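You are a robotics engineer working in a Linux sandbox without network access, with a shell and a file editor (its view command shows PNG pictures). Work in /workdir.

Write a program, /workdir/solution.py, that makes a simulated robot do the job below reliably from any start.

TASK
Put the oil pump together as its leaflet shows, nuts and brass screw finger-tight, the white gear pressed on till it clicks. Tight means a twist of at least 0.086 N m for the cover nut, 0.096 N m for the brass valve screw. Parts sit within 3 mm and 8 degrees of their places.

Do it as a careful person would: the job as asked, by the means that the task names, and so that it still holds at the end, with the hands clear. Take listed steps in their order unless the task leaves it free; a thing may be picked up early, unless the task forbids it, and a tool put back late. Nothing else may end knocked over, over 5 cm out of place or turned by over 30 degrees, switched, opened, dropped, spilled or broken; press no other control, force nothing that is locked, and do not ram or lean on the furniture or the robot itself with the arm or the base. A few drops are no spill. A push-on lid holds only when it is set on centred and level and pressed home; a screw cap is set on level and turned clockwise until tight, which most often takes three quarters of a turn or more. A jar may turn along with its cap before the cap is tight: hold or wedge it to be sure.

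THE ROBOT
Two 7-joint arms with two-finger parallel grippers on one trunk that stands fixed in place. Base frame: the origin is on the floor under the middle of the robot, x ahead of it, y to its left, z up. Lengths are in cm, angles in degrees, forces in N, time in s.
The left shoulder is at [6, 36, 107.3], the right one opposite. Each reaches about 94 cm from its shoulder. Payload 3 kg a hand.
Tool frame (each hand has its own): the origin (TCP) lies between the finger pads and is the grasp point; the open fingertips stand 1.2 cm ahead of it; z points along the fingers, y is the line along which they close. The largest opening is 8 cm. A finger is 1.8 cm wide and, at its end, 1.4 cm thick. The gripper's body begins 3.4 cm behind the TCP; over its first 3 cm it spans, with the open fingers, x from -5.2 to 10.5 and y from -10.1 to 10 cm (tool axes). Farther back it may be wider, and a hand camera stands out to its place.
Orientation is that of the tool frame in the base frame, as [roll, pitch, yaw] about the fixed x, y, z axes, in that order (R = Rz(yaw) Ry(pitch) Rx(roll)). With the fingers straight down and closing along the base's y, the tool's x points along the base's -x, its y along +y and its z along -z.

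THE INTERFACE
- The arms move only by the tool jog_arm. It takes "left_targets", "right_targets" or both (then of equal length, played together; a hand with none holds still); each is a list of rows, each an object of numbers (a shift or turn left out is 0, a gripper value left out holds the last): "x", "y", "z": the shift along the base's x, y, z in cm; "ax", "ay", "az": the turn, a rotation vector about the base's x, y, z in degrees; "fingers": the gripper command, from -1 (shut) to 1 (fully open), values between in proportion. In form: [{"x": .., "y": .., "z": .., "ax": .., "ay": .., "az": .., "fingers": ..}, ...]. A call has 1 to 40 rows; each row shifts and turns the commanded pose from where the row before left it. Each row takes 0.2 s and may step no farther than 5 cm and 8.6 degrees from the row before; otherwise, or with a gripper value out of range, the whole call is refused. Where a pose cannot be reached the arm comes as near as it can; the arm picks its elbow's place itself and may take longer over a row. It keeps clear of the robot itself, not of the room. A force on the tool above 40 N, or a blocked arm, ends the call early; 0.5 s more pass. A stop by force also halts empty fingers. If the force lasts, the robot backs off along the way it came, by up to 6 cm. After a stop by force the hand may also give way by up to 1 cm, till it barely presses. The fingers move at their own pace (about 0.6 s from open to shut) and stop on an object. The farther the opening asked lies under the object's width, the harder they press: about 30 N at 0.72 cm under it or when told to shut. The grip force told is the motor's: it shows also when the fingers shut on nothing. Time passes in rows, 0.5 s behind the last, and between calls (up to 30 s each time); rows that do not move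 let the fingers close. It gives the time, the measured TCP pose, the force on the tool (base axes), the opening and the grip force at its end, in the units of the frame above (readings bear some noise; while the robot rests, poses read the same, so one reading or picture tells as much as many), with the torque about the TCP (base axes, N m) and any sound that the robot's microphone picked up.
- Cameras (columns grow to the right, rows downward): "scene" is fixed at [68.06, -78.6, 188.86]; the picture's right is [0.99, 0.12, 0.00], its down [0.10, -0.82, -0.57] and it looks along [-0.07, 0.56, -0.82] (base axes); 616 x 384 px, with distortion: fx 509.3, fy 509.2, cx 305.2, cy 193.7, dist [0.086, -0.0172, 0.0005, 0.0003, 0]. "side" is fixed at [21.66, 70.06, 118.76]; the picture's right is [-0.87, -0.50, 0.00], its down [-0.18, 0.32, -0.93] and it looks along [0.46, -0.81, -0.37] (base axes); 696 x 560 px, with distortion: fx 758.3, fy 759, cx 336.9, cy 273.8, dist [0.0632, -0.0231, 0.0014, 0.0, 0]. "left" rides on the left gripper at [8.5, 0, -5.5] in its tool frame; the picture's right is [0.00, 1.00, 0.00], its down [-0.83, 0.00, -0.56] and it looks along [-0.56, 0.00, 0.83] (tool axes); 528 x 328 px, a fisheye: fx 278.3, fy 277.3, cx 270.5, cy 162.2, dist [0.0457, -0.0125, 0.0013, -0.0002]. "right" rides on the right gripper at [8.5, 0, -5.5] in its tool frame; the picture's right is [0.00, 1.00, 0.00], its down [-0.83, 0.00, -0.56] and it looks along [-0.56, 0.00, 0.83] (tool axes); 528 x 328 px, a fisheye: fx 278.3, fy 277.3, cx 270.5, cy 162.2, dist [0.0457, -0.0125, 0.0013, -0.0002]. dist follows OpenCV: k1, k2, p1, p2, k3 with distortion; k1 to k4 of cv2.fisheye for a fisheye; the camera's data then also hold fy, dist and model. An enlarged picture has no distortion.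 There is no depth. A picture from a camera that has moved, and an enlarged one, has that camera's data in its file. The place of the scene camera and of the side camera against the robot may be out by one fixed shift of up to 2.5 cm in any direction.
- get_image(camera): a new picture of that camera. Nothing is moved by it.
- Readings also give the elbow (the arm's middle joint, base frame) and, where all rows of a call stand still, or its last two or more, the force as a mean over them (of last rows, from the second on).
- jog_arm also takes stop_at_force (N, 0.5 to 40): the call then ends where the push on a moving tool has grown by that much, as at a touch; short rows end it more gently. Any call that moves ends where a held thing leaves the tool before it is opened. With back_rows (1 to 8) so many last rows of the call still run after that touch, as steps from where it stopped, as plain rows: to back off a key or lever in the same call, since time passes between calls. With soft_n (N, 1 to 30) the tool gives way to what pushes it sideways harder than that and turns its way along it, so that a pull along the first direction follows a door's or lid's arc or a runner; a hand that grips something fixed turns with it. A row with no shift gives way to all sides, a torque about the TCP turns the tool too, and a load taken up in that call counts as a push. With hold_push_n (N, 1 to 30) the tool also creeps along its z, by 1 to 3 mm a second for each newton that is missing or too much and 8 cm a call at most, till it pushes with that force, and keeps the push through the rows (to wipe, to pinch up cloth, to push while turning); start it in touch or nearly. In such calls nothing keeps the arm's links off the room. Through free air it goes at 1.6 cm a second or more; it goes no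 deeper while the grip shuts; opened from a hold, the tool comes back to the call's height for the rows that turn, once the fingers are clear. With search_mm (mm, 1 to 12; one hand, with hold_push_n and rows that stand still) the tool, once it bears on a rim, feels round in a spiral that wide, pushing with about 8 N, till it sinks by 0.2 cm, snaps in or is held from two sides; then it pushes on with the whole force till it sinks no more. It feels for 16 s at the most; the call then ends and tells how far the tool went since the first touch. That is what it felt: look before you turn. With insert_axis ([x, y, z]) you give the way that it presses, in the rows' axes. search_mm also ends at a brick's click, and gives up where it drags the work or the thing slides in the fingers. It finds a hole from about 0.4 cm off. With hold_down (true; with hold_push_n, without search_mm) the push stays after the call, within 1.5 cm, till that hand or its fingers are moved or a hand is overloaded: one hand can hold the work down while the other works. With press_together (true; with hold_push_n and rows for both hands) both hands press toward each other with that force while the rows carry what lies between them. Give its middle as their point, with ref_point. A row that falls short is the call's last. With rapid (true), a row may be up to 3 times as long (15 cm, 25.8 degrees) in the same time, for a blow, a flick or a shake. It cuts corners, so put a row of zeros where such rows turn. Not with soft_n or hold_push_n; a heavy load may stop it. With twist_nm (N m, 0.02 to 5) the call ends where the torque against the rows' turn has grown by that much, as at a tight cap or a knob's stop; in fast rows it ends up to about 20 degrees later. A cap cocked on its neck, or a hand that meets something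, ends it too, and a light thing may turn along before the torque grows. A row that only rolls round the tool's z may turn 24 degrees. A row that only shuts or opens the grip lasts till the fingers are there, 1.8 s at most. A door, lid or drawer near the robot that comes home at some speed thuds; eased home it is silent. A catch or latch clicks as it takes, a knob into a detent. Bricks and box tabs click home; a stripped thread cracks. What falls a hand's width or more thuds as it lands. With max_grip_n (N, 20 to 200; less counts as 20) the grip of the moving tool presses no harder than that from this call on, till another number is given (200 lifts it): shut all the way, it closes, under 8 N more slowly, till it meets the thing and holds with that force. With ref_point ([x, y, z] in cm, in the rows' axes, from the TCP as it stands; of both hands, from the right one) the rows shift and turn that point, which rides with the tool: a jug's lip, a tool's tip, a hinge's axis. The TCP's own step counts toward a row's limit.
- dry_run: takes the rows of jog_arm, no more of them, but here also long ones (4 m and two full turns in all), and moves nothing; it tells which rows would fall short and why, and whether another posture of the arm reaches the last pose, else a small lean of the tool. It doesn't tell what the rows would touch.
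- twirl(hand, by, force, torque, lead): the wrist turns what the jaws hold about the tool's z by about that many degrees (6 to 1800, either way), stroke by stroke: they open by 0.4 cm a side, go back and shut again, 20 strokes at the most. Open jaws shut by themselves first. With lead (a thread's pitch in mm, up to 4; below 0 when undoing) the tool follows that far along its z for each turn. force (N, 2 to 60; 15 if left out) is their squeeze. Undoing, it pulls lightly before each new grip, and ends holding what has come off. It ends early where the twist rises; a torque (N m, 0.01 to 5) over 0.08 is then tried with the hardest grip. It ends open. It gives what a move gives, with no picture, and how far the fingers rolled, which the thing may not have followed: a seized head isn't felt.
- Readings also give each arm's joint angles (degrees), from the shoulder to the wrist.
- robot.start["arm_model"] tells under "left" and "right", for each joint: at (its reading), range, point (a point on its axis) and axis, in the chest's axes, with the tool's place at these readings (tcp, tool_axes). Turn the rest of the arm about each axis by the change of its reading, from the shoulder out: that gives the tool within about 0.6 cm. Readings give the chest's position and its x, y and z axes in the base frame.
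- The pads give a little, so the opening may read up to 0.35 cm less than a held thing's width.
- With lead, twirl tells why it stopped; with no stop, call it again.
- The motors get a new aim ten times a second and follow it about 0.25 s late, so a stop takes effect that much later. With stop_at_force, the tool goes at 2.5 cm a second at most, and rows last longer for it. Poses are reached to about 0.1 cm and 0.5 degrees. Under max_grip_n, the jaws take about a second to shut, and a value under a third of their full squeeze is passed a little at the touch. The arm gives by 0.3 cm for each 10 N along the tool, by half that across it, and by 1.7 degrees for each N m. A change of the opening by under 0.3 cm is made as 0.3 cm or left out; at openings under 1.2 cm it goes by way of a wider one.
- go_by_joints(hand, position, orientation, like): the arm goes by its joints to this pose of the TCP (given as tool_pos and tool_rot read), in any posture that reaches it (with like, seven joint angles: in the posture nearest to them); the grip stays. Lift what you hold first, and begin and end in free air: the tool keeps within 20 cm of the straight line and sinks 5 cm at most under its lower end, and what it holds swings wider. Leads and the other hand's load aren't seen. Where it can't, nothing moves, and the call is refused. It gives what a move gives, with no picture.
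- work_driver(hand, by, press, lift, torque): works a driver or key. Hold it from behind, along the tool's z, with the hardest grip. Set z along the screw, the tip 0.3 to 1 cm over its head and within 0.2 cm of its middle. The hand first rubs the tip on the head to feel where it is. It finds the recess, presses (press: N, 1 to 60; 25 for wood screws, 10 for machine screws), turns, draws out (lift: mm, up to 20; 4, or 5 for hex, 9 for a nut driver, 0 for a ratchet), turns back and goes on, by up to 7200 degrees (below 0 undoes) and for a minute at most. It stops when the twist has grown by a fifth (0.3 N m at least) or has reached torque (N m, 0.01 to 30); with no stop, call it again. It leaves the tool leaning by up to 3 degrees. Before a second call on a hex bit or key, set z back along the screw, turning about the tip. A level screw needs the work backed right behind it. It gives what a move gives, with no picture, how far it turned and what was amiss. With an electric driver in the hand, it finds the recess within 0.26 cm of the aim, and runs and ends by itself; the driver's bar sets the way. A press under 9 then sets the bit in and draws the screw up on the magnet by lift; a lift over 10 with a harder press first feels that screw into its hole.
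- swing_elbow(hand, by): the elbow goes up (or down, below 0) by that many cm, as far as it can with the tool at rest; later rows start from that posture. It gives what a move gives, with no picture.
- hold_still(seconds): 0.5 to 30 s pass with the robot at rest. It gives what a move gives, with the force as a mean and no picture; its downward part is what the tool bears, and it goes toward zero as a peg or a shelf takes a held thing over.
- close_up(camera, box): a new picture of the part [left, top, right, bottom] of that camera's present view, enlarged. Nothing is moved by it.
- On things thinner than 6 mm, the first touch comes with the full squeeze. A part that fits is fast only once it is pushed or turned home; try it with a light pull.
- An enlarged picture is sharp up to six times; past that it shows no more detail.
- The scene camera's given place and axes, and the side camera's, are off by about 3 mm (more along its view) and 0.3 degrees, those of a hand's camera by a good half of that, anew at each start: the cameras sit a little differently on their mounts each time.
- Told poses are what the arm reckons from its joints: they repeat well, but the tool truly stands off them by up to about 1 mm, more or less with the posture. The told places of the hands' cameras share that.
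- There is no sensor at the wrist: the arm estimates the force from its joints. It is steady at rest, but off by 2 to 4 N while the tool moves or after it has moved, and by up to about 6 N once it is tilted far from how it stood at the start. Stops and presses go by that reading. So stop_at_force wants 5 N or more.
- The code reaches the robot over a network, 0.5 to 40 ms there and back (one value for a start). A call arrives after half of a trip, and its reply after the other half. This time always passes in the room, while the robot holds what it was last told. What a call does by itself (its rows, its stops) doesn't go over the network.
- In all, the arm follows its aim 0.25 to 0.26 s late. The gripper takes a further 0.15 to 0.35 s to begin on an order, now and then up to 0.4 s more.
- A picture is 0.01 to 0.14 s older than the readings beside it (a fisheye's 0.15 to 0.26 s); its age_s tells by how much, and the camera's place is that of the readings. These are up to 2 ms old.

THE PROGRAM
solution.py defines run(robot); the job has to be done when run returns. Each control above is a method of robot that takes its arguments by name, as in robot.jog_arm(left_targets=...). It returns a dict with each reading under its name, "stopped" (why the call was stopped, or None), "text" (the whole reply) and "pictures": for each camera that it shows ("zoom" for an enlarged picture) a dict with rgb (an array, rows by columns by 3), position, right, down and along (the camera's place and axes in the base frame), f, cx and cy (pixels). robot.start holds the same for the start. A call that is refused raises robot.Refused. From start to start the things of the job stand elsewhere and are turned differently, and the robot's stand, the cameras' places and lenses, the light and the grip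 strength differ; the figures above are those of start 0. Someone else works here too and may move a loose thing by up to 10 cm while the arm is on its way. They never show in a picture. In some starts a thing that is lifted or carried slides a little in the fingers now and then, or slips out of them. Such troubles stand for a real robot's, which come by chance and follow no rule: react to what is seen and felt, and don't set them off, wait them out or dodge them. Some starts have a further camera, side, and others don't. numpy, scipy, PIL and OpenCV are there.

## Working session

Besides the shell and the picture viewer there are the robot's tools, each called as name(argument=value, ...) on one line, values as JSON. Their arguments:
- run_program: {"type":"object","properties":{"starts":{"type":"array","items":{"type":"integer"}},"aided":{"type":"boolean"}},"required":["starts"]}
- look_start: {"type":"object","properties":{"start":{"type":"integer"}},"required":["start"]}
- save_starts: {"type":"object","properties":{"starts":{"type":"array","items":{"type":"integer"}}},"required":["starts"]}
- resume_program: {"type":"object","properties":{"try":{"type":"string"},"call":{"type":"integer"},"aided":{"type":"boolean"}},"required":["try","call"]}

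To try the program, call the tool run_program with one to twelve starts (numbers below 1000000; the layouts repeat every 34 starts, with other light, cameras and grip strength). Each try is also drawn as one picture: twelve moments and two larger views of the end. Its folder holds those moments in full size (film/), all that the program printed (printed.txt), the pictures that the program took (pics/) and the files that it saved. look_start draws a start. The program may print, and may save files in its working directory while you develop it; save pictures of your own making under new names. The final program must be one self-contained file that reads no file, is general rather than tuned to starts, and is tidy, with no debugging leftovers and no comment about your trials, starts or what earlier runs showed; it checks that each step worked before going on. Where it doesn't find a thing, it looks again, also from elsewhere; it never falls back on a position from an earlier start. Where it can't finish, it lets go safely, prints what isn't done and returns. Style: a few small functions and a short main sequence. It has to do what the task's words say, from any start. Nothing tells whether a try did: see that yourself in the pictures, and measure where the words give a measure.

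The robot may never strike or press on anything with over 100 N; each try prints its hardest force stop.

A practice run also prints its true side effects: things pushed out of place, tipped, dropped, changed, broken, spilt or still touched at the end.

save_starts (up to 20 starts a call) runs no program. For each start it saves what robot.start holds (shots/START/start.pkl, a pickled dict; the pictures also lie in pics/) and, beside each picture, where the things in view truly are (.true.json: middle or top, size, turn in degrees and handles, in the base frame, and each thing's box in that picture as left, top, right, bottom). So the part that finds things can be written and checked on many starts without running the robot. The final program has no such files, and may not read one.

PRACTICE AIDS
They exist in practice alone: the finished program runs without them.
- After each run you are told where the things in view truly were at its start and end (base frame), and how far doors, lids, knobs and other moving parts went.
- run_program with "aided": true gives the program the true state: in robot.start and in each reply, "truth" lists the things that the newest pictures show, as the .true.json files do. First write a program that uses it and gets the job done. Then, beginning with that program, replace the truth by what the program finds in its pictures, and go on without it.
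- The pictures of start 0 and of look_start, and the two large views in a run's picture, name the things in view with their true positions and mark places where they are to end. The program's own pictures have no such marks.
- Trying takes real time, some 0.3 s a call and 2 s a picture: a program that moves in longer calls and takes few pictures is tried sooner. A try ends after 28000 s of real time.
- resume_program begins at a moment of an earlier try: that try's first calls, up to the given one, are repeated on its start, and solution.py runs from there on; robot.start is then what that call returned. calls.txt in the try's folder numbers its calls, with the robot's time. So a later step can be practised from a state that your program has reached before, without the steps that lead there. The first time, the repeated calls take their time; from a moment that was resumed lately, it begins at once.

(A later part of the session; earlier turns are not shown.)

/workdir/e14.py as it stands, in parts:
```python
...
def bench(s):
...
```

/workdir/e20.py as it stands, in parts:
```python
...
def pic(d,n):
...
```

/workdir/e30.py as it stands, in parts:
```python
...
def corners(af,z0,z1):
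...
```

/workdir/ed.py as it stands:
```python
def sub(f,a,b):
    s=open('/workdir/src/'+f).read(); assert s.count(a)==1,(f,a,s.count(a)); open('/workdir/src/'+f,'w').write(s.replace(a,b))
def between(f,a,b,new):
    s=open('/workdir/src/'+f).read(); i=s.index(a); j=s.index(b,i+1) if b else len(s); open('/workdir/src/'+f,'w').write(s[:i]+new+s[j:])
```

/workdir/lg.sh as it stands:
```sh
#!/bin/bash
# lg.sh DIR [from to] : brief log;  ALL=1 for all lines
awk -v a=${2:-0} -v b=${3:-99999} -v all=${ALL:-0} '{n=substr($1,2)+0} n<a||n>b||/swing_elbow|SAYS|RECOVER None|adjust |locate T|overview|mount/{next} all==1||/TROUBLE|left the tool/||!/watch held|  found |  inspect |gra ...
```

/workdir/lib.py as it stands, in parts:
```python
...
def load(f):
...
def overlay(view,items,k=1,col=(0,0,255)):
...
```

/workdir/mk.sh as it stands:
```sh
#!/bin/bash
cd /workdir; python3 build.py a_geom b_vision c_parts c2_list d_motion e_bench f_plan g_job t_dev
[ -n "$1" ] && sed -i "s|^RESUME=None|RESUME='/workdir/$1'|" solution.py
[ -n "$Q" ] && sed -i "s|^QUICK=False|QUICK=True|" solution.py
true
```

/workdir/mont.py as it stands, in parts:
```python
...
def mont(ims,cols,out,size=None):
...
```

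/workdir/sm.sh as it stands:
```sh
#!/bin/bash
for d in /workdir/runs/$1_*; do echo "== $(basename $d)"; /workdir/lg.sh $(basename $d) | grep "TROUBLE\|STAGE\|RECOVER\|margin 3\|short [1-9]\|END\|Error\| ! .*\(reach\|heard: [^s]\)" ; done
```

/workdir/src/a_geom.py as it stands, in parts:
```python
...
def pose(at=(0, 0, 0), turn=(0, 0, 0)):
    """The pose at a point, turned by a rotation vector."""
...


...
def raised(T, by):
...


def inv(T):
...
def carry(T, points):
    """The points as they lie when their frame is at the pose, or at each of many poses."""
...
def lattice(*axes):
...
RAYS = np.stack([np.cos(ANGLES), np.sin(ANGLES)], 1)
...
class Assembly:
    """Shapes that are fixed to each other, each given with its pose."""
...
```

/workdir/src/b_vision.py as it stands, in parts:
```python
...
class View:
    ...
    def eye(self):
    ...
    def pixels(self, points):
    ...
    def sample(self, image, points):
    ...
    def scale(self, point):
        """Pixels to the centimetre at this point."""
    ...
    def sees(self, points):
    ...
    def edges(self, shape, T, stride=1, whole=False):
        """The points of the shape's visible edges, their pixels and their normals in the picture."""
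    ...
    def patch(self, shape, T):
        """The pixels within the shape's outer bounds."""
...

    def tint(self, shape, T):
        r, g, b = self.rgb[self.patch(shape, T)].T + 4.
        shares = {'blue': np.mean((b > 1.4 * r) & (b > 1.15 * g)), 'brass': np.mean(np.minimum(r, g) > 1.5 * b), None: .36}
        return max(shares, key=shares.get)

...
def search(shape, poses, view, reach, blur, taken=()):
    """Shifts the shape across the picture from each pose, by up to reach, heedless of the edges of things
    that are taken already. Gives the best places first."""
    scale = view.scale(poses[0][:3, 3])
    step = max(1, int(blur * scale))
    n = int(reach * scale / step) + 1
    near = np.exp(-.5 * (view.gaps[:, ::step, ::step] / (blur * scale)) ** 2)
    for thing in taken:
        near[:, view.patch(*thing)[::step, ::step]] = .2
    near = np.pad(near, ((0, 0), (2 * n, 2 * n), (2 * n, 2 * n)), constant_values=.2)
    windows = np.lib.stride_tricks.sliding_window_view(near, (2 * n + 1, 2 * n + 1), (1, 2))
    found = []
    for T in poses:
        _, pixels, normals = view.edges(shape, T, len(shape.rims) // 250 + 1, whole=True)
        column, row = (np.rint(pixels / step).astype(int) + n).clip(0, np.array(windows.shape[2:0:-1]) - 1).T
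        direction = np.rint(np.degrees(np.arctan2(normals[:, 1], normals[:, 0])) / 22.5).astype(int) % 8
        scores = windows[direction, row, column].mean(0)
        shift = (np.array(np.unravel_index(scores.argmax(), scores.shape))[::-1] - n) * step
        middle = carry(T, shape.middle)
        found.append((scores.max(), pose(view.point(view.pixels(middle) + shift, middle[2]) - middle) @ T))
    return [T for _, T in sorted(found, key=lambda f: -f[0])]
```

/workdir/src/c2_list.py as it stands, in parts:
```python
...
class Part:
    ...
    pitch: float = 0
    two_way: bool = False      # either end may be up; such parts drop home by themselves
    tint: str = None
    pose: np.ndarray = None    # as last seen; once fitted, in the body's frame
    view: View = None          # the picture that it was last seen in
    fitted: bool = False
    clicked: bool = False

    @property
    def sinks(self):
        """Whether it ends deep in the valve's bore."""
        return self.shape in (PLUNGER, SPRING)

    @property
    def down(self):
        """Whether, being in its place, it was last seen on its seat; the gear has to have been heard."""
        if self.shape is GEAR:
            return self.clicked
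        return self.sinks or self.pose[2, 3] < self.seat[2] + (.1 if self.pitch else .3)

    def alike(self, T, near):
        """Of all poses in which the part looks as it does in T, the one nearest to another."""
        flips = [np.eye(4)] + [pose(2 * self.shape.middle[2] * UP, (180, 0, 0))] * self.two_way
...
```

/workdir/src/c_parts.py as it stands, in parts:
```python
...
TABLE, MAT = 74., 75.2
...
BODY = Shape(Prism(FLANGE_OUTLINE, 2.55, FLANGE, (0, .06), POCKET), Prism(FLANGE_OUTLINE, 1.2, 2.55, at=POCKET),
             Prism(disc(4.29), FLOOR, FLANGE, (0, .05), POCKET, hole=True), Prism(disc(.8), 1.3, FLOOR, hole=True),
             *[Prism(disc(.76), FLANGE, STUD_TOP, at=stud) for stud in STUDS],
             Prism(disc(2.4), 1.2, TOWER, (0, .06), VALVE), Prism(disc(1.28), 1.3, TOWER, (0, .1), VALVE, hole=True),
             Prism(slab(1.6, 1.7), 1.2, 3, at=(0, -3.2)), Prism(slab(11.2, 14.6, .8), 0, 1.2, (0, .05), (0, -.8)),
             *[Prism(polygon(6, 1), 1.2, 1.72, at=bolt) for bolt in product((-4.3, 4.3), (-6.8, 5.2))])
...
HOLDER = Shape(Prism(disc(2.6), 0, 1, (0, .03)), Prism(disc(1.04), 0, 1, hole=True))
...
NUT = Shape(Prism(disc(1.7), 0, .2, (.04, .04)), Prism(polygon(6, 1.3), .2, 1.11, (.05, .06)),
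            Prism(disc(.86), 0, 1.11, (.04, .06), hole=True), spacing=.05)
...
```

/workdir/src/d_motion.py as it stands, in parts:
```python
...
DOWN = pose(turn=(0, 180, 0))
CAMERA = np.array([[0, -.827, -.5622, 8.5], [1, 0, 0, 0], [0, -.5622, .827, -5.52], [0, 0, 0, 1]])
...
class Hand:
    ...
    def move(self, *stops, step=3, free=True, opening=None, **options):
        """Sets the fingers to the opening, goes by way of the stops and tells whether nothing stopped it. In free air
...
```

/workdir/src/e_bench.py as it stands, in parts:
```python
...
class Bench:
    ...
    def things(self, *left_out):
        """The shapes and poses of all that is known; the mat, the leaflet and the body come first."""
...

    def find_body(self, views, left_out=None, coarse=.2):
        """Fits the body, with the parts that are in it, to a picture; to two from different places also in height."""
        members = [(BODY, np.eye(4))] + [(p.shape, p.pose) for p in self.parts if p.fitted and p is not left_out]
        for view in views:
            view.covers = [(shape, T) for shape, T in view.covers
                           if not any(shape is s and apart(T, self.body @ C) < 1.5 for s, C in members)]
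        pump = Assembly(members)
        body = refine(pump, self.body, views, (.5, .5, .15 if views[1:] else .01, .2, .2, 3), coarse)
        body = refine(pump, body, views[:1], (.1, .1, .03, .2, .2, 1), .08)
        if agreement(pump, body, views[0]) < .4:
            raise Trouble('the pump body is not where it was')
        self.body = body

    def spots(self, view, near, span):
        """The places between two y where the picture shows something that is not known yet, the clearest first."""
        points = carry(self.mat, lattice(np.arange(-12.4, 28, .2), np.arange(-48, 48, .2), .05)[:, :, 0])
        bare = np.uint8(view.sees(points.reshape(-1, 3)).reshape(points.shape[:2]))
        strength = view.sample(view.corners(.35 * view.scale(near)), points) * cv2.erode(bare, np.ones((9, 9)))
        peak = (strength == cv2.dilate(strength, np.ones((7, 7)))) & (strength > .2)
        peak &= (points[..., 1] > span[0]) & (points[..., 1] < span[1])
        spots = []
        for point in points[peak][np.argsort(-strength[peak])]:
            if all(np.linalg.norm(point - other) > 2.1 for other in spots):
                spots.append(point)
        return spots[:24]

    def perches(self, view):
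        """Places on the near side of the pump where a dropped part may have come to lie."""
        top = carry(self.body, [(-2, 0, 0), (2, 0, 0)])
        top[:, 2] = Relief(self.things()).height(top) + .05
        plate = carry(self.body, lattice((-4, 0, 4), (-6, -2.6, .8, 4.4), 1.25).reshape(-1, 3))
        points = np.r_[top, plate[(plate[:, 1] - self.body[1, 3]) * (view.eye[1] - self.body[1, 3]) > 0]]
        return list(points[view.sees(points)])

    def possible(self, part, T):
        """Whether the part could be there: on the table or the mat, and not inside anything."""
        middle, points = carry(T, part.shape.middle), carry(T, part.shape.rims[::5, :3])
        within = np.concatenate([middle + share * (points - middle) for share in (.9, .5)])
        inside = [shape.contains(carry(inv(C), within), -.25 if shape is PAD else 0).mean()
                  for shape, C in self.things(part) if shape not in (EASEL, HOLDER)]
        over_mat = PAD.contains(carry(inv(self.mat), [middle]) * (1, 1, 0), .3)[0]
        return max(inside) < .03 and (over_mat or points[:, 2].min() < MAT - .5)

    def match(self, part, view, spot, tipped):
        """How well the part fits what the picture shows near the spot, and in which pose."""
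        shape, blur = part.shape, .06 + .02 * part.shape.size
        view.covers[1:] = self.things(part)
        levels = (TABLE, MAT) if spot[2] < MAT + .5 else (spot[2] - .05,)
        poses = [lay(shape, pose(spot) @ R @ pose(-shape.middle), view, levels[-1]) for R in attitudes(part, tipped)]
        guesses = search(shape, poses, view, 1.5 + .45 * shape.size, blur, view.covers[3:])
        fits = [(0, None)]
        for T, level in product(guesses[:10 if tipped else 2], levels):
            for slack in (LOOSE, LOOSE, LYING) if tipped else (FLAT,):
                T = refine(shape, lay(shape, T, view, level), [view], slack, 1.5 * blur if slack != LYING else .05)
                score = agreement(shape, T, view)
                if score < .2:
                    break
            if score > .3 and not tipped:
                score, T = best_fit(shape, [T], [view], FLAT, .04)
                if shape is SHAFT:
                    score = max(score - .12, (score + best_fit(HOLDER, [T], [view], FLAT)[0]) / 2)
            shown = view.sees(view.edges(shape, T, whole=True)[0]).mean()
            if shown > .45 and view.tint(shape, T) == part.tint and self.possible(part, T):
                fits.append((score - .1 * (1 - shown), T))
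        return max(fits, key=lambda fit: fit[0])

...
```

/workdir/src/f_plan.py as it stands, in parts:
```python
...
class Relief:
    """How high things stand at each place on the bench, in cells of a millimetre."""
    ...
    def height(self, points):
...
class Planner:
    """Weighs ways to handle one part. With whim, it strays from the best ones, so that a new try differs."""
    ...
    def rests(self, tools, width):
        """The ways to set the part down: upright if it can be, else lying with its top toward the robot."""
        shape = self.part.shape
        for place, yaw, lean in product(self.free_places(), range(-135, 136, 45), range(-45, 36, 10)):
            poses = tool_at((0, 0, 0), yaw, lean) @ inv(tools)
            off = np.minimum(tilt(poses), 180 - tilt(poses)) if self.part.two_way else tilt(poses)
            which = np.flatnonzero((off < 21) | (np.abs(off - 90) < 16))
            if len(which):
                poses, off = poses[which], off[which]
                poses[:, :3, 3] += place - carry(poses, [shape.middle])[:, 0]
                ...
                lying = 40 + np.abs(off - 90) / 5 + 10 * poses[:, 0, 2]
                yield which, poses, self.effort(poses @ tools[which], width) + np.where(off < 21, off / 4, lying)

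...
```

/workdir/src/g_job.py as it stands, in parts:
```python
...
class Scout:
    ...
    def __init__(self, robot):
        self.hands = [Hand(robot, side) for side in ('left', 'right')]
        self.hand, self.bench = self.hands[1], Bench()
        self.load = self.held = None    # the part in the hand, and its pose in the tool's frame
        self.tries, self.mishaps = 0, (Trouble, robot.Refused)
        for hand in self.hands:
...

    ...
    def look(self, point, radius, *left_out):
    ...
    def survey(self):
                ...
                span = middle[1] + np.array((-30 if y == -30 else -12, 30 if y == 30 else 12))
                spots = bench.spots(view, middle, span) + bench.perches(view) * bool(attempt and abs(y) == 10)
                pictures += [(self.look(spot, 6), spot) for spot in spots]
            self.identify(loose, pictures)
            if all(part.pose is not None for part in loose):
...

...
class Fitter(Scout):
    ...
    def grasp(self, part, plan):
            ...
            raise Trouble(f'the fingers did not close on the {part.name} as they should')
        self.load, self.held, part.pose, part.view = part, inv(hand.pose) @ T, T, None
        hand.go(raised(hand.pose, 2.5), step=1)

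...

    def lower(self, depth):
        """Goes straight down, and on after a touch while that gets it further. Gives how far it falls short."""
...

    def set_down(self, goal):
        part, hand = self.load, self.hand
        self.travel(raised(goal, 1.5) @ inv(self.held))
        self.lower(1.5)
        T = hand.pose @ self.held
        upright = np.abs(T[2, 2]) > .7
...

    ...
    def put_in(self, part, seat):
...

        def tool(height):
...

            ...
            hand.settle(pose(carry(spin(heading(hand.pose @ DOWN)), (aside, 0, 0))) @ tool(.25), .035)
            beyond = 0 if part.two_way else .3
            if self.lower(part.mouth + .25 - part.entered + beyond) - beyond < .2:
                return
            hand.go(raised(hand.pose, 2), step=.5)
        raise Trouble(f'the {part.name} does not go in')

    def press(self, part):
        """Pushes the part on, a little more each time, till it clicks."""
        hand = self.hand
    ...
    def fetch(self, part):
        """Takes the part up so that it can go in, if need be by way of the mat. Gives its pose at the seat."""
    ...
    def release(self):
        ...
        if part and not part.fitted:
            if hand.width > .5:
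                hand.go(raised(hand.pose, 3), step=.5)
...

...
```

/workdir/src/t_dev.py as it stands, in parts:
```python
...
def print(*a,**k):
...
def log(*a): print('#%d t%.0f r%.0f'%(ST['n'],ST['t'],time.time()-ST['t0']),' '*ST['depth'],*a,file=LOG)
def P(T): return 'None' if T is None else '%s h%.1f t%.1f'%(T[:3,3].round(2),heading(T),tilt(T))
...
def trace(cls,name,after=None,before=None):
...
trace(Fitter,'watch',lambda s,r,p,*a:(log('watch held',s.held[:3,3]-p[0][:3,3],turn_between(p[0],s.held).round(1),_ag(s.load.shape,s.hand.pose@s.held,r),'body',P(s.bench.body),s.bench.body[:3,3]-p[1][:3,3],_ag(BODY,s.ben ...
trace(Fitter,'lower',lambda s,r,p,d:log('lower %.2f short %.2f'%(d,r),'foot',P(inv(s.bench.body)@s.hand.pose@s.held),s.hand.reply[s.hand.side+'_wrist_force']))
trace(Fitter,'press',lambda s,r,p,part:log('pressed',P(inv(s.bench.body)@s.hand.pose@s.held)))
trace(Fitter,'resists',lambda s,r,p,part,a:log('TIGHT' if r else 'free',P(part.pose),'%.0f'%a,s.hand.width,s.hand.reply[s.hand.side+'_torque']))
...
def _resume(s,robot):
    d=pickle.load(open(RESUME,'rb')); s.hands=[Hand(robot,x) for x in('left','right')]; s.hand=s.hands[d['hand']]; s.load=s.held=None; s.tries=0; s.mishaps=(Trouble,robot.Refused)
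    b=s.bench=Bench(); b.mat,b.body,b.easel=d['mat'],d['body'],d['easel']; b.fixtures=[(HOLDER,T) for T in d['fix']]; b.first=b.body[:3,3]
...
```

View /workdir/v/a.png

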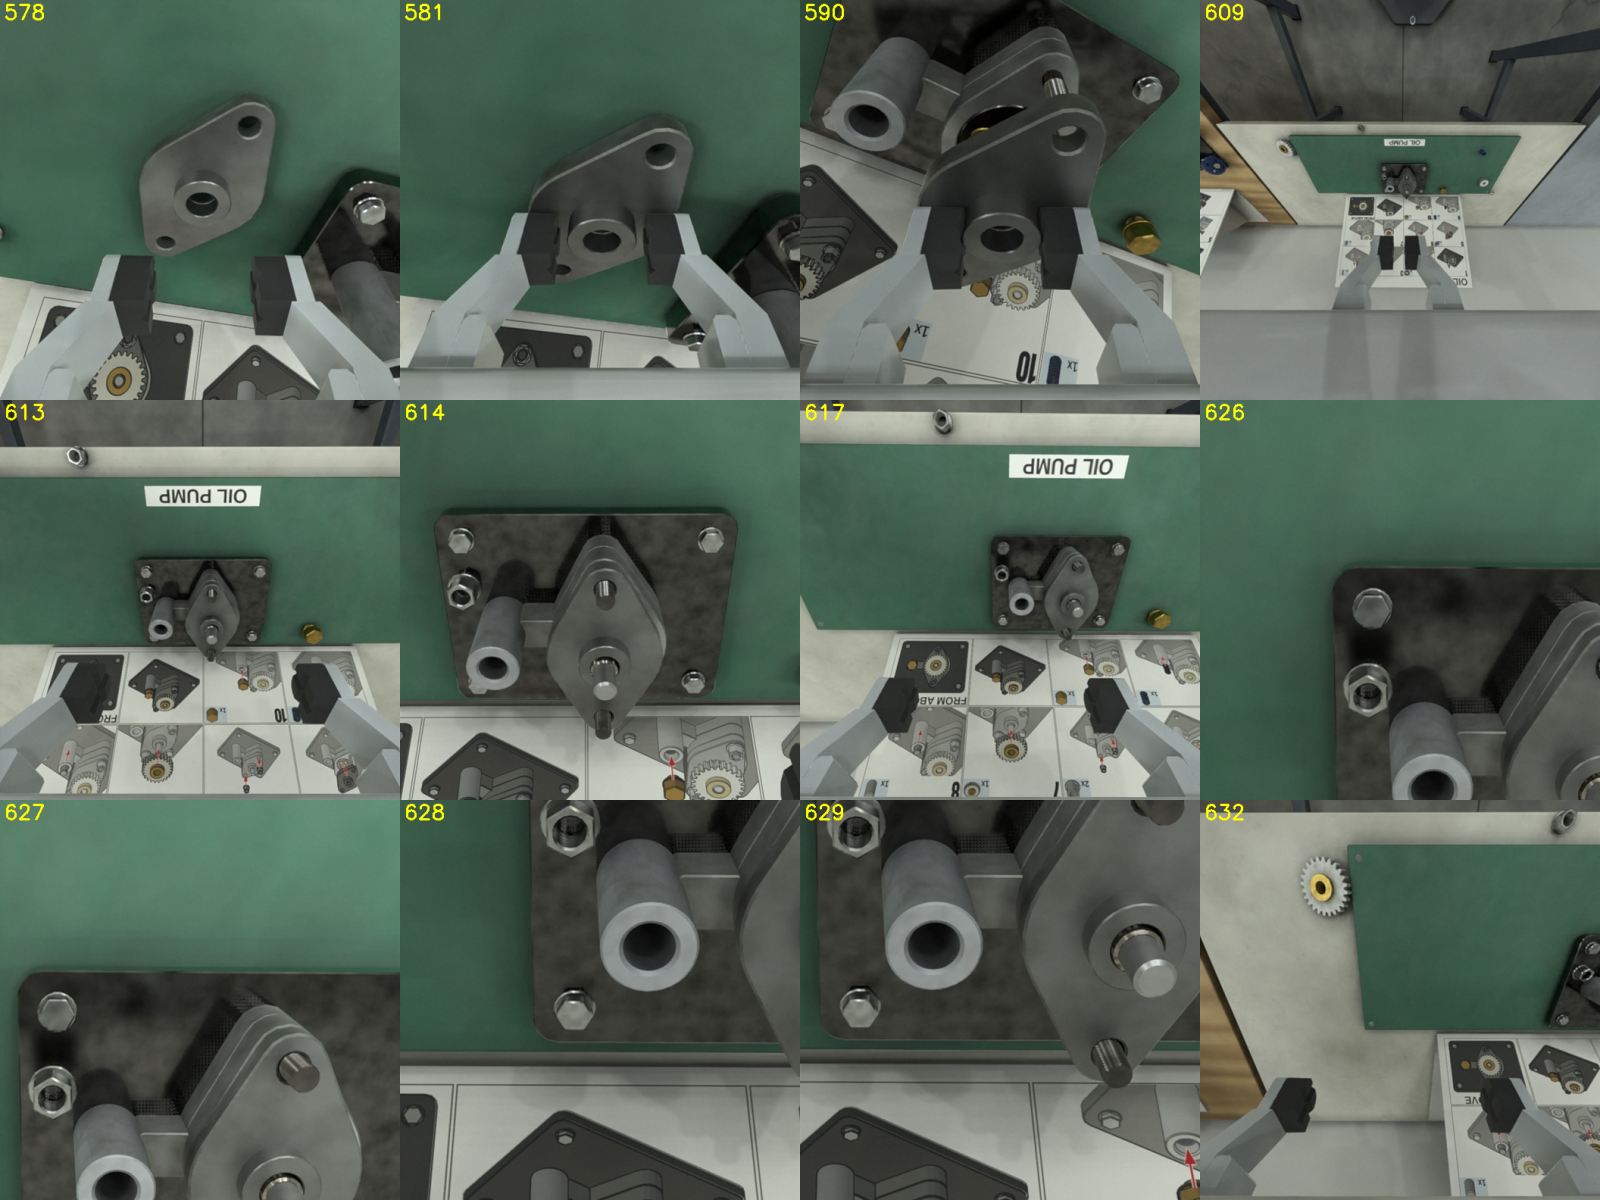

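```bash
cd /workdir && python3 - <<'E'
from ed import *
# --- vision: masks
sub('b_vision.py','''    def tint(self, shape, T):''','''    def outline(self, shape, T):
        """The pixels within a millimetre of the shape's visible edges."""
        mask, radius = np.zeros(self.rgb.shape[:2], np.uint8), int(.1 * self.scale(T[:3, 3])) + 1
        for pixel in self.edges(shape, T, whole=True)[1].clip(-99, 9999).astype(int).tolist():
            cv2.circle(mask, pixel, radius, 1, -1)
        return mask > 0

    def tint(self, shape, T):''')
sub('b_vision.py','''    """Shifts the shape across the picture from each pose, by up to reach, heedless of the edges of things
    that are taken already. Gives the best places first."""''','''    """Shifts the shape across the picture from each pose, by up to reach, heedless of the edges within the
    masks of what is taken already. Gives the best places first."""''')
sub('b_vision.py','''    for thing in taken:
        near[:, view.patch(*thing)[::step, ::step]] = .2
''','''    for mask in taken:
        near[:, mask[::step, ::step]] = .2
''')
between('e_bench.py','    def find_body(self','        for view in views:','''    def pump(self, left_out=None):
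        """The body and the parts that are in it, with their poses in its frame."""
        return [(BODY, np.eye(4))] + [(p.shape, p.pose) for p in self.parts if p.fitted and p is not left_out]

    def find_body(self, views, left_out=None, coarse=.2):
        """Fits the pump to a picture; to two from different places also in height."""
        members = self.pump(left_out)
''')
between('e_bench.py','    def spots(self','        strength =','''    def spots(self, view, near, span, on_pump):
        """The places between two y where the picture shows something that is not known yet, the clearest first."""
        points = carry(self.mat, lattice(np.arange(-12.4, 28, .2), np.arange(-48, 48, .2), .05)[:, :, 0])
        if on_pump:
            relief = Relief([(shape, self.body @ T) for shape, T in self.pump()])
            points[..., 2] = relief.height(points).clip(MAT) + .05
        level = cv2.morphologyEx(points[..., 2], cv2.MORPH_GRADIENT, np.ones((2, 2))) < .2
        bare = np.uint8(level & view.sees(points.reshape(-1, 3)).reshape(level.shape))
''')
between('e_bench.py','    def perches(self','    def possible','')
sub('e_bench.py','''        guesses = search(shape, poses, view, 1.5 + .45 * shape.size, blur, view.covers[3:])
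''','''        taken = [view.patch(p.shape, p.pose) for p in self.parts if p.pose is not None and not p.fitted and p is not part]
        taken += [view.patch(*fixture) for fixture in self.fixtures] + [view.outline(Assembly(self.pump()), self.body)]
        guesses = search(shape, poses, view, 1.5 + .45 * shape.size, blur, taken)
''')
sub('g_job.py','''                spots = bench.spots(view, middle, span) + bench.perches(view) * bool(attempt and abs(y) == 10)
                pictures += [(self.look(spot, 6), spot) for spot in spots]
''','''                pictures += [(self.look(spot, 6), spot) for spot in bench.spots(view, middle, span, attempt > 0)]
''')
# --- upright tolerance
sub('c2_list.py','''    @property
    def down(self):''','''    @property
    def steady(self):
        """The tilt from which it surely falls back onto its foot."""
        return .62 * np.degrees(np.arctan2(self.shape.prisms[0].radii.min(), self.shape.middle[2]))

    @property
    def down(self):''')
sub('f_plan.py','''        shape = self.part.shape
        for place''','''        shape, steady = self.part.shape, self.part.steady
        for place''')
sub('f_plan.py','(off < 21) | (np.abs','(off < steady) | (np.abs')
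sub('f_plan.py','np.where(off < 21, off / 4, lying)','np.where(off < steady, 5 * off / steady, lying)')
# --- stirring
between('g_job.py','    def lower(self','    def set_down','''    def lower(self, level):
        """Goes straight down to that level, and on after a touch while that gets it further. Gives what is left."""
        hand = self.hand
        for _ in range(5):
            before = hand.pose[2, 3]
            if hand.move(raised(hand.pose, level - before), step=.12, stop_at_force=6) or before - hand.pose[2, 3] < .06:
                break
        return hand.pose[2, 3] - level

    def stir(self):
        """Goes round a small circle with a light push, to get off a rim."""
        pushed = raised(self.hand.pose, -.15)
        self.hand.move(pushed, *[pose((*.12 * ray, 0)) @ pushed for ray in RAYS[::45]], pushed, stop_at_force=15)

''')
sub('g_job.py','''        self.lower(1.5)
''','''        self.lower(hand.pose[2, 3] - 1.5)
''')
sub('g_job.py','''            beyond = 0 if part.two_way else .3
            if self.lower(part.mouth + .25 - part.entered + beyond) - beyond < .2:
                return
''','''            beyond = 0 if part.two_way else .3
            level = tool(part.entered - part.mouth - beyond)[2, 3]
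            if self.lower(level) < beyond + .2:
                return
            self.stir()
            if self.lower(level) < beyond + .2:
                return
''')
sub('t_dev.py',"log('lower %.2f short %.2f'%(d,r)","log('lower short %.2f'%r")
sub('t_dev.py',"trace(Fitter,'press',","trace(Fitter,'stir',lambda s,r,p:log('STIR foot',P(inv(s.bench.body)@s.hand.pose@s.held),s.hand.reply[s.hand.side+'_wrist_force']))\ntrace(Fitter,'press',")
E
sed -i 's/short \[1-9\]/STIR/' sm.sh
cat > e41.py <<'E'
from e20 import *
import re
D='031_start58'
d=pickle.load(open(f'runs/{D}/state_748.pkl','rb'))
b=Bench(); b.mat,b.body,b.easel=d['mat'],d['body'],d['easel']; b.fixtures=[(HOLDER,T) for T in d['fix']]
for q,(T,f,v) in zip(b.parts,d['parts']): q.pose,q.fitted=T,f
m=re.findall(r'mount (\w+) \[(.*?)\] \[(.*?)\]',open(f'runs/{D}/log.txt').read())[1]
R=pose((0,0,0),np.array(m[2].split(),float)); R[:3,3]=np.array(m[1].split(),float); M=R@CAMERA
def pc(n):
    v=pic(D,n); T=v.camera@inv(CAMERA); v.camera=T@M; v.covers+=b.things(); return v
print([ (q.name,q.pose is not None,q.fitted) for q in b.parts])
ims=[]
for n in (613,617):
    v=pc(n); mid=carry(b.mat,(2,-10,0)); t=time.time()
    sp=b.spots(v,mid,mid[1]+np.array((-12,22)),True); print(np.round(sp,1).tolist(),time.time()-t)
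    im=overlay(v,[])
    for s in sp: cv2.circle(im,tuple(v.pixels(s).astype(int).tolist()),6,(0,0,255),2)
    ims.append(im)
s=[p for p in sp if np.hypot(*(p[:2]-(63.9,-11.2)))<2][0]
v=pc(626); t=time.time(); sc,T=b.match(b.parts[5],v,s,False); print(sc,P(T),time.time()-t); ims.append(overlay(v,[(NUT,T)]))
mont(ims,3,'v/a.png',(520,520))
class H(Hand):
    def __init__(s,side): s.side=side; s.sign=1 if side=='left' else -1; s.shoulder=np.array((6,36*s.sign,107.3))
b.parts[5].pose=T
p=Planner(b,b.parts[5],[H('left'),H('right')]); pl=p.fetch(); print(pl.cost,pl.hand.side,pl.direct,P(T@pl.grasp@DOWN),p.margin)
E
python3 e41.py
```

```text
[('outer rotor', True, True), ('inner rotor', True, True), ('shaft', True, True), ('cover', True, True), ('cover nut', True, False), ('cover nut', False, False), ('drive gear', True, False), ('relief plunger', True, False), ('relief spring', True, False), ('valve screw', True, False)]
[[54.2, -8.7, 75.2], [54.2, -4.9, 75.2], [53.8, -1.5, 75.2], [64.6, -11.3, 76.5], [50.4, -16.7, 75.2], [63.4, -7.5, 76.5], [50.0, -20.7, 75.2], [68.6, 0.9, 76.5], [50.0, -5.1, 75.2], [72.6, -25.1, 75.2]] 0.34827446937561035
[[54.2, -8.7, 75.2], [54.2, -4.9, 75.2], [53.4, -2.9, 75.2], [64.0, -11.1, 76.5], [50.6, -16.5, 75.2], [53.2, 0.3, 75.2], [50.0, 2.7, 75.2], [50.0, -9.7, 75.2], [50.0, -25.1, 75.2], [68.6, -11.1, 76.5], [68.6, 1.1, 76.5], [63.6, -7.9, 76.5], [72.6, -25.5, 75.2], [61.2, -8.9, 76.5]] 0.2395460605621338
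0.6974066254649959 [ 63.87 -11.21  76.46] yaw 31.4 tilt 0.1 0.3602933883666992
11.822760583668437 right True [ 63.65 -11.62  78.34] yaw 61.5 tilt 40.0 7
```

View /workdir/v/a.png

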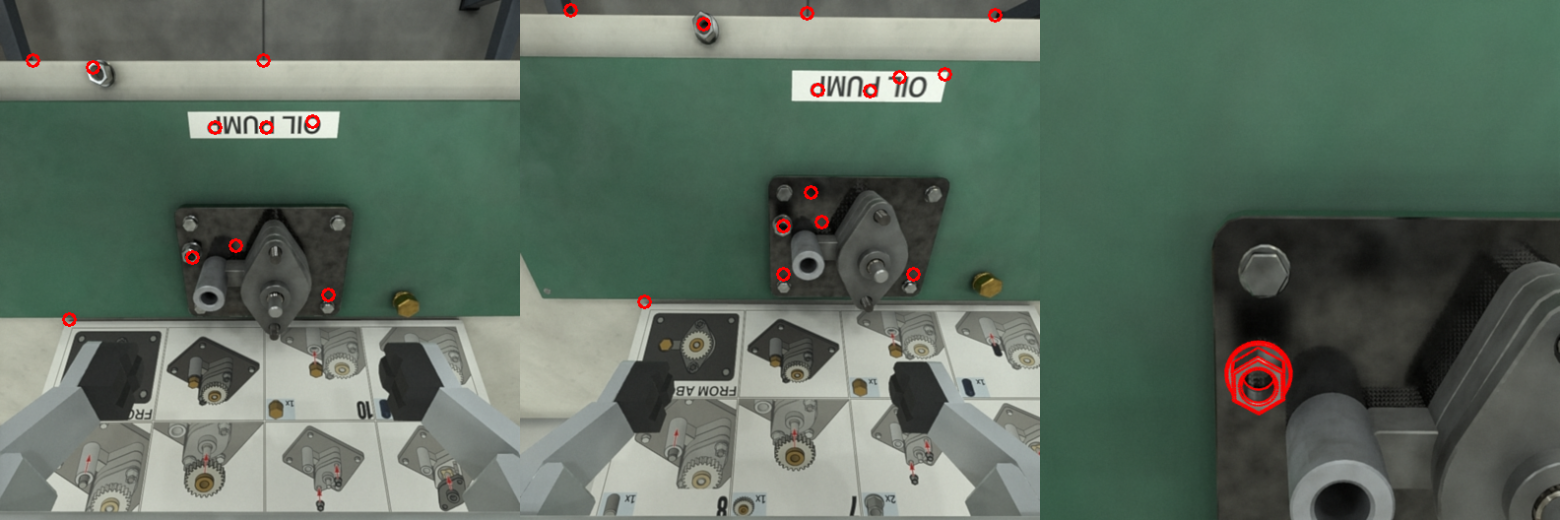

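```bash
cd /workdir && python3 - <<'E'
from ed import *
sub('e_bench.py','''        strength = view.sample(view.corners(.35 * view.scale(near)), points) * cv2.erode(bare, np.ones((9, 9)))
''','''        bare = np.where(points[..., 2] > MAT + 2, cv2.erode(bare, np.ones((5, 5))), cv2.erode(bare, np.ones((9, 9))))
        strength = view.sample(view.corners(.35 * view.scale(near)), points) * bare
''')
sub('g_job.py','''        self.load = self.held = None    # the part in the hand, and its pose in the tool's frame
''','''        self.load = self.held = self.gripped = None    # the part in the hand, its pose there and its width
''')
sub('g_job.py','''        self.load, self.held, part.pose, part.view = part, inv(hand.pose) @ T, T, None
''','''        self.load, self.held, self.gripped = part, inv(hand.pose) @ T, hand.width
        part.pose, part.view = T, None
''')
sub('g_job.py','if hand.width > .5:','if hand.width > .7 * self.gripped:')
E
python3 e41.py | cut -c1-900; ALL=1 W=200 ./lg.sh 031_start65 350 410 | grep -v "watch held"; ALL=1 W=200 ./lg.sh 031_start65 550 575
```

```text
[('outer rotor', True, True), ('inner rotor', True, True), ('shaft', True, True), ('cover', True, True), ('cover nut', True, False), ('cover nut', False, False), ('drive gear', True, False), ('relief plunger', True, False), ('relief spring', True, False), ('valve screw', True, False)]
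[[54.2, -8.7, 75.2], [54.2, -4.9, 75.2], [53.8, -1.5, 75.2], [64.6, -11.3, 76.5], [50.4, -16.7, 75.2], [65.6, -8.9, 81.1], [63.4, -7.5, 76.5], [50.0, -20.7, 75.2], [68.6, 0.9, 76.5], [68.0, -2.9, 80.2], [50.0, -5.1, 75.2], [72.6, -25.1, 75.2]] 0.25310301780700684
[[54.2, -8.7, 75.2], [54.2, -4.9, 75.2], [53.4, -2.9, 75.2], [64.0, -11.1, 76.5], [50.6, -16.5, 75.2], [65.4, -8.9, 81.1], [53.2, 0.3, 75.2], [50.0, 2.7, 75.2], [50.0, -9.7, 75.2], [50.0, -25.1, 75.2], [68.6, -11.1, 76.5], [68.6, 1.1, 76.5], [63.6, -7.9, 76.5], [68.4, -4.1, 80.2], [72.6, -25.5, 75.2], [61.2, -8.9, 76.5]] 0.18395495414733887
0.6974066254649959 [ 63.87 -11.21  76.46] yaw 31.4 tilt 0.1 0.3410937786102295
11.822760583668437 right True [ 63.65 -11.62  78.34] yaw 61.5 tilt 40.0 7
#351 t592 TIGHT [-3.6 0. 4.92] h11.5 t0.0 24 1.4 [-0.08, 0.14, 0.09]
#353 t595 measure 4.92 h12 > 4.89 h12 True 0.67 body [-0.12 -0. 0.01] 1.2
#353 t595 ==== step 5 cover nut tries 0
#353 t595 plan 37.4 left STAGE t90 w1.7 [55.73 -1.03 75.7 ] y3 l6 > [63.82 17.21 76.8 ] y0 l5 margin 7
#358 t612 inspect cover nut [56.04 -1.03 74.91] h-178.3 t100.6 [ 0.036 -0.015 -0.077] True 0.59
#364 t621 grasped w 1.5 two-view [ 0.074 0.018 -0.089] 0.69
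#367 t628 lower 1.50 short -0.02 foot [-6.05 21.73 0.78] h178.0 t90.1 [0.2, 2.2, 0.0]
#368 t631 set down [63.96 17.21 76.05] h179.3 t90.0
#368 t631 plan 21.9 left STAGE t20 w1.7 [63.04 17.24 76.77] y0 l25 > [63.85 17.62 76.62] y45 l45 margin 7
#371 t635 inspect cover nut [63.72 17.29 76.08] h-178.1 t99.9 [-0.254 0.043 0.068] True 0.66
#371 t635 plan 22.9 left STAGE t20 w1.7 [62.67 17.25 76.66] y2 l35 > [63.74 17.61 76.62] y45 l45 margin 7
#375 t642 inspect cover nut [64.1 17.27 75.91] h-178.0 t102.3 [ 0.376 -0.015 -0.168] True 0.65
#375 t642 plan 37.4 left STAGE t90 w1.7 [63.81 17.27 76.61] y1 l7 > [63.45 17.2 76.8 ] y-0 l5 margin 7
#378 t647 inspect cover nut [63.73 17.35 76.04] h-177.6 t100.4 [-0.366 0.08 0.135] True 0.64
#384 t658 grasped w 1.5 two-view [-0.119 -0.025 0.117] 0.68
#386 t663 ! jog_arm [63.46, 17.18, 76.94] [-0.2, 1.5, 0.5] ['stopped in row 14 (left hand): ']
#387 t664 lower 1.50 short 0.13 foot [-6.42 21.65 0.93] h179.4 t90.3 [-0.6, 1.5, 2.9]
#388 t666 set down [63.59 17.2 76.05] h-179.4 t90.0
#388 t666 plan 21.8 left STAGE t20 w1.7 [62.54 17.16 76.77] y-0 l35 > [63.32 17.49 76.68] y45 l35 margin 7
#392 t673 inspect cover nut [63.43 17.39 76.04] h172.0 t95.4 [-0.175 0.229 -0.119] True 0.69
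#392 t673 plan 22.5 left STAGE t20 w1.7 [62.42 17.4 76.7 ] y-1 l30 > [63.68 17.61 76.62] y45 l45 margin 7
#396 t679 inspect cover nut [63.48 17.38 76.03] h171.8 t95.4 [ 0.046 -0.003 -0.01 ] True 0.66
#401 t686 grasped w 1.47 two-view [ 0.023 -0.008 -0.006] 0.72
#404 t695 lower 1.50 short 0.12 foot [-6.64 21.7 0.43] h-143.5 t19.8 [-1.2, 1.4, 3.0]
#405 t697 set down [63.41 17.34 75.48] h-142.3 t20.0
#405 t697 plan 6.8 left direct w1.3 [63.15 17.05 76.75] y8 l5 > [74. -4.3 81.63] y11 l5 margin 7
#408 t702 inspect cover nut [63.39 17.22 75.25] h-143.0 t0.0 [0.141 0.162 0.049] True 0.65
#552 t994 inspect drive gear [ 61.32 -24.26 75.32] h3.9 t0.2 [-0.005 0.021 0.072] True 0.72
#557 t1001 grasped w 4.72 two-view [ 0.07 -0.004 -0.079] 0.73
#558 t1003 ! jog_arm [66.22, -13.65, 83.71] [0.8, 0.7, -0.2] ['stopped in row 7 (right hand): the held thing left the tool']
#558 t1003 TROUBLE in put_in the right hand was stopped: stopped in row 7 (right hand): the held thing left the tool
#558 t1003 RECOVER drive gear 1.82
#566 t1016 survey
```

View /workdir/v/a.png

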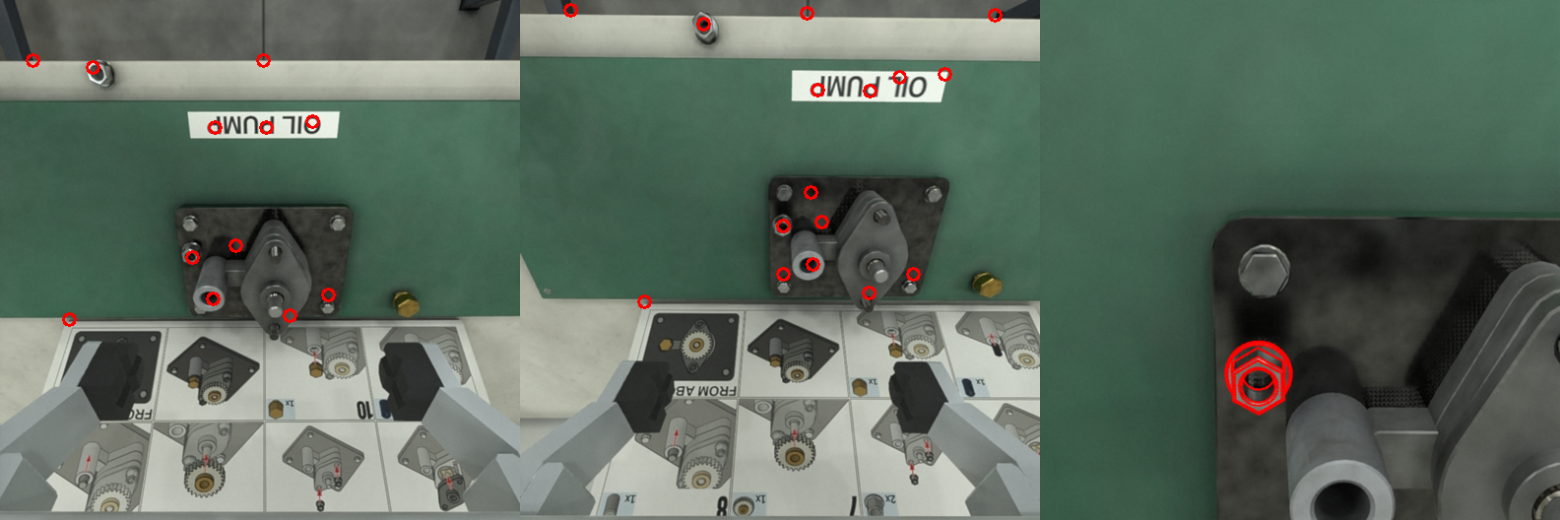

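```bash
cd /workdir && sed -i 's/s.load=s.held=None/s.load=s.held=s.gripped=None/' src/t_dev.py && ./mk.sh && du -sh runs && df -h . | tail -1
```

```text
5.5G	runs
/dev/vda        252G  7.2G   74G   9% /
```

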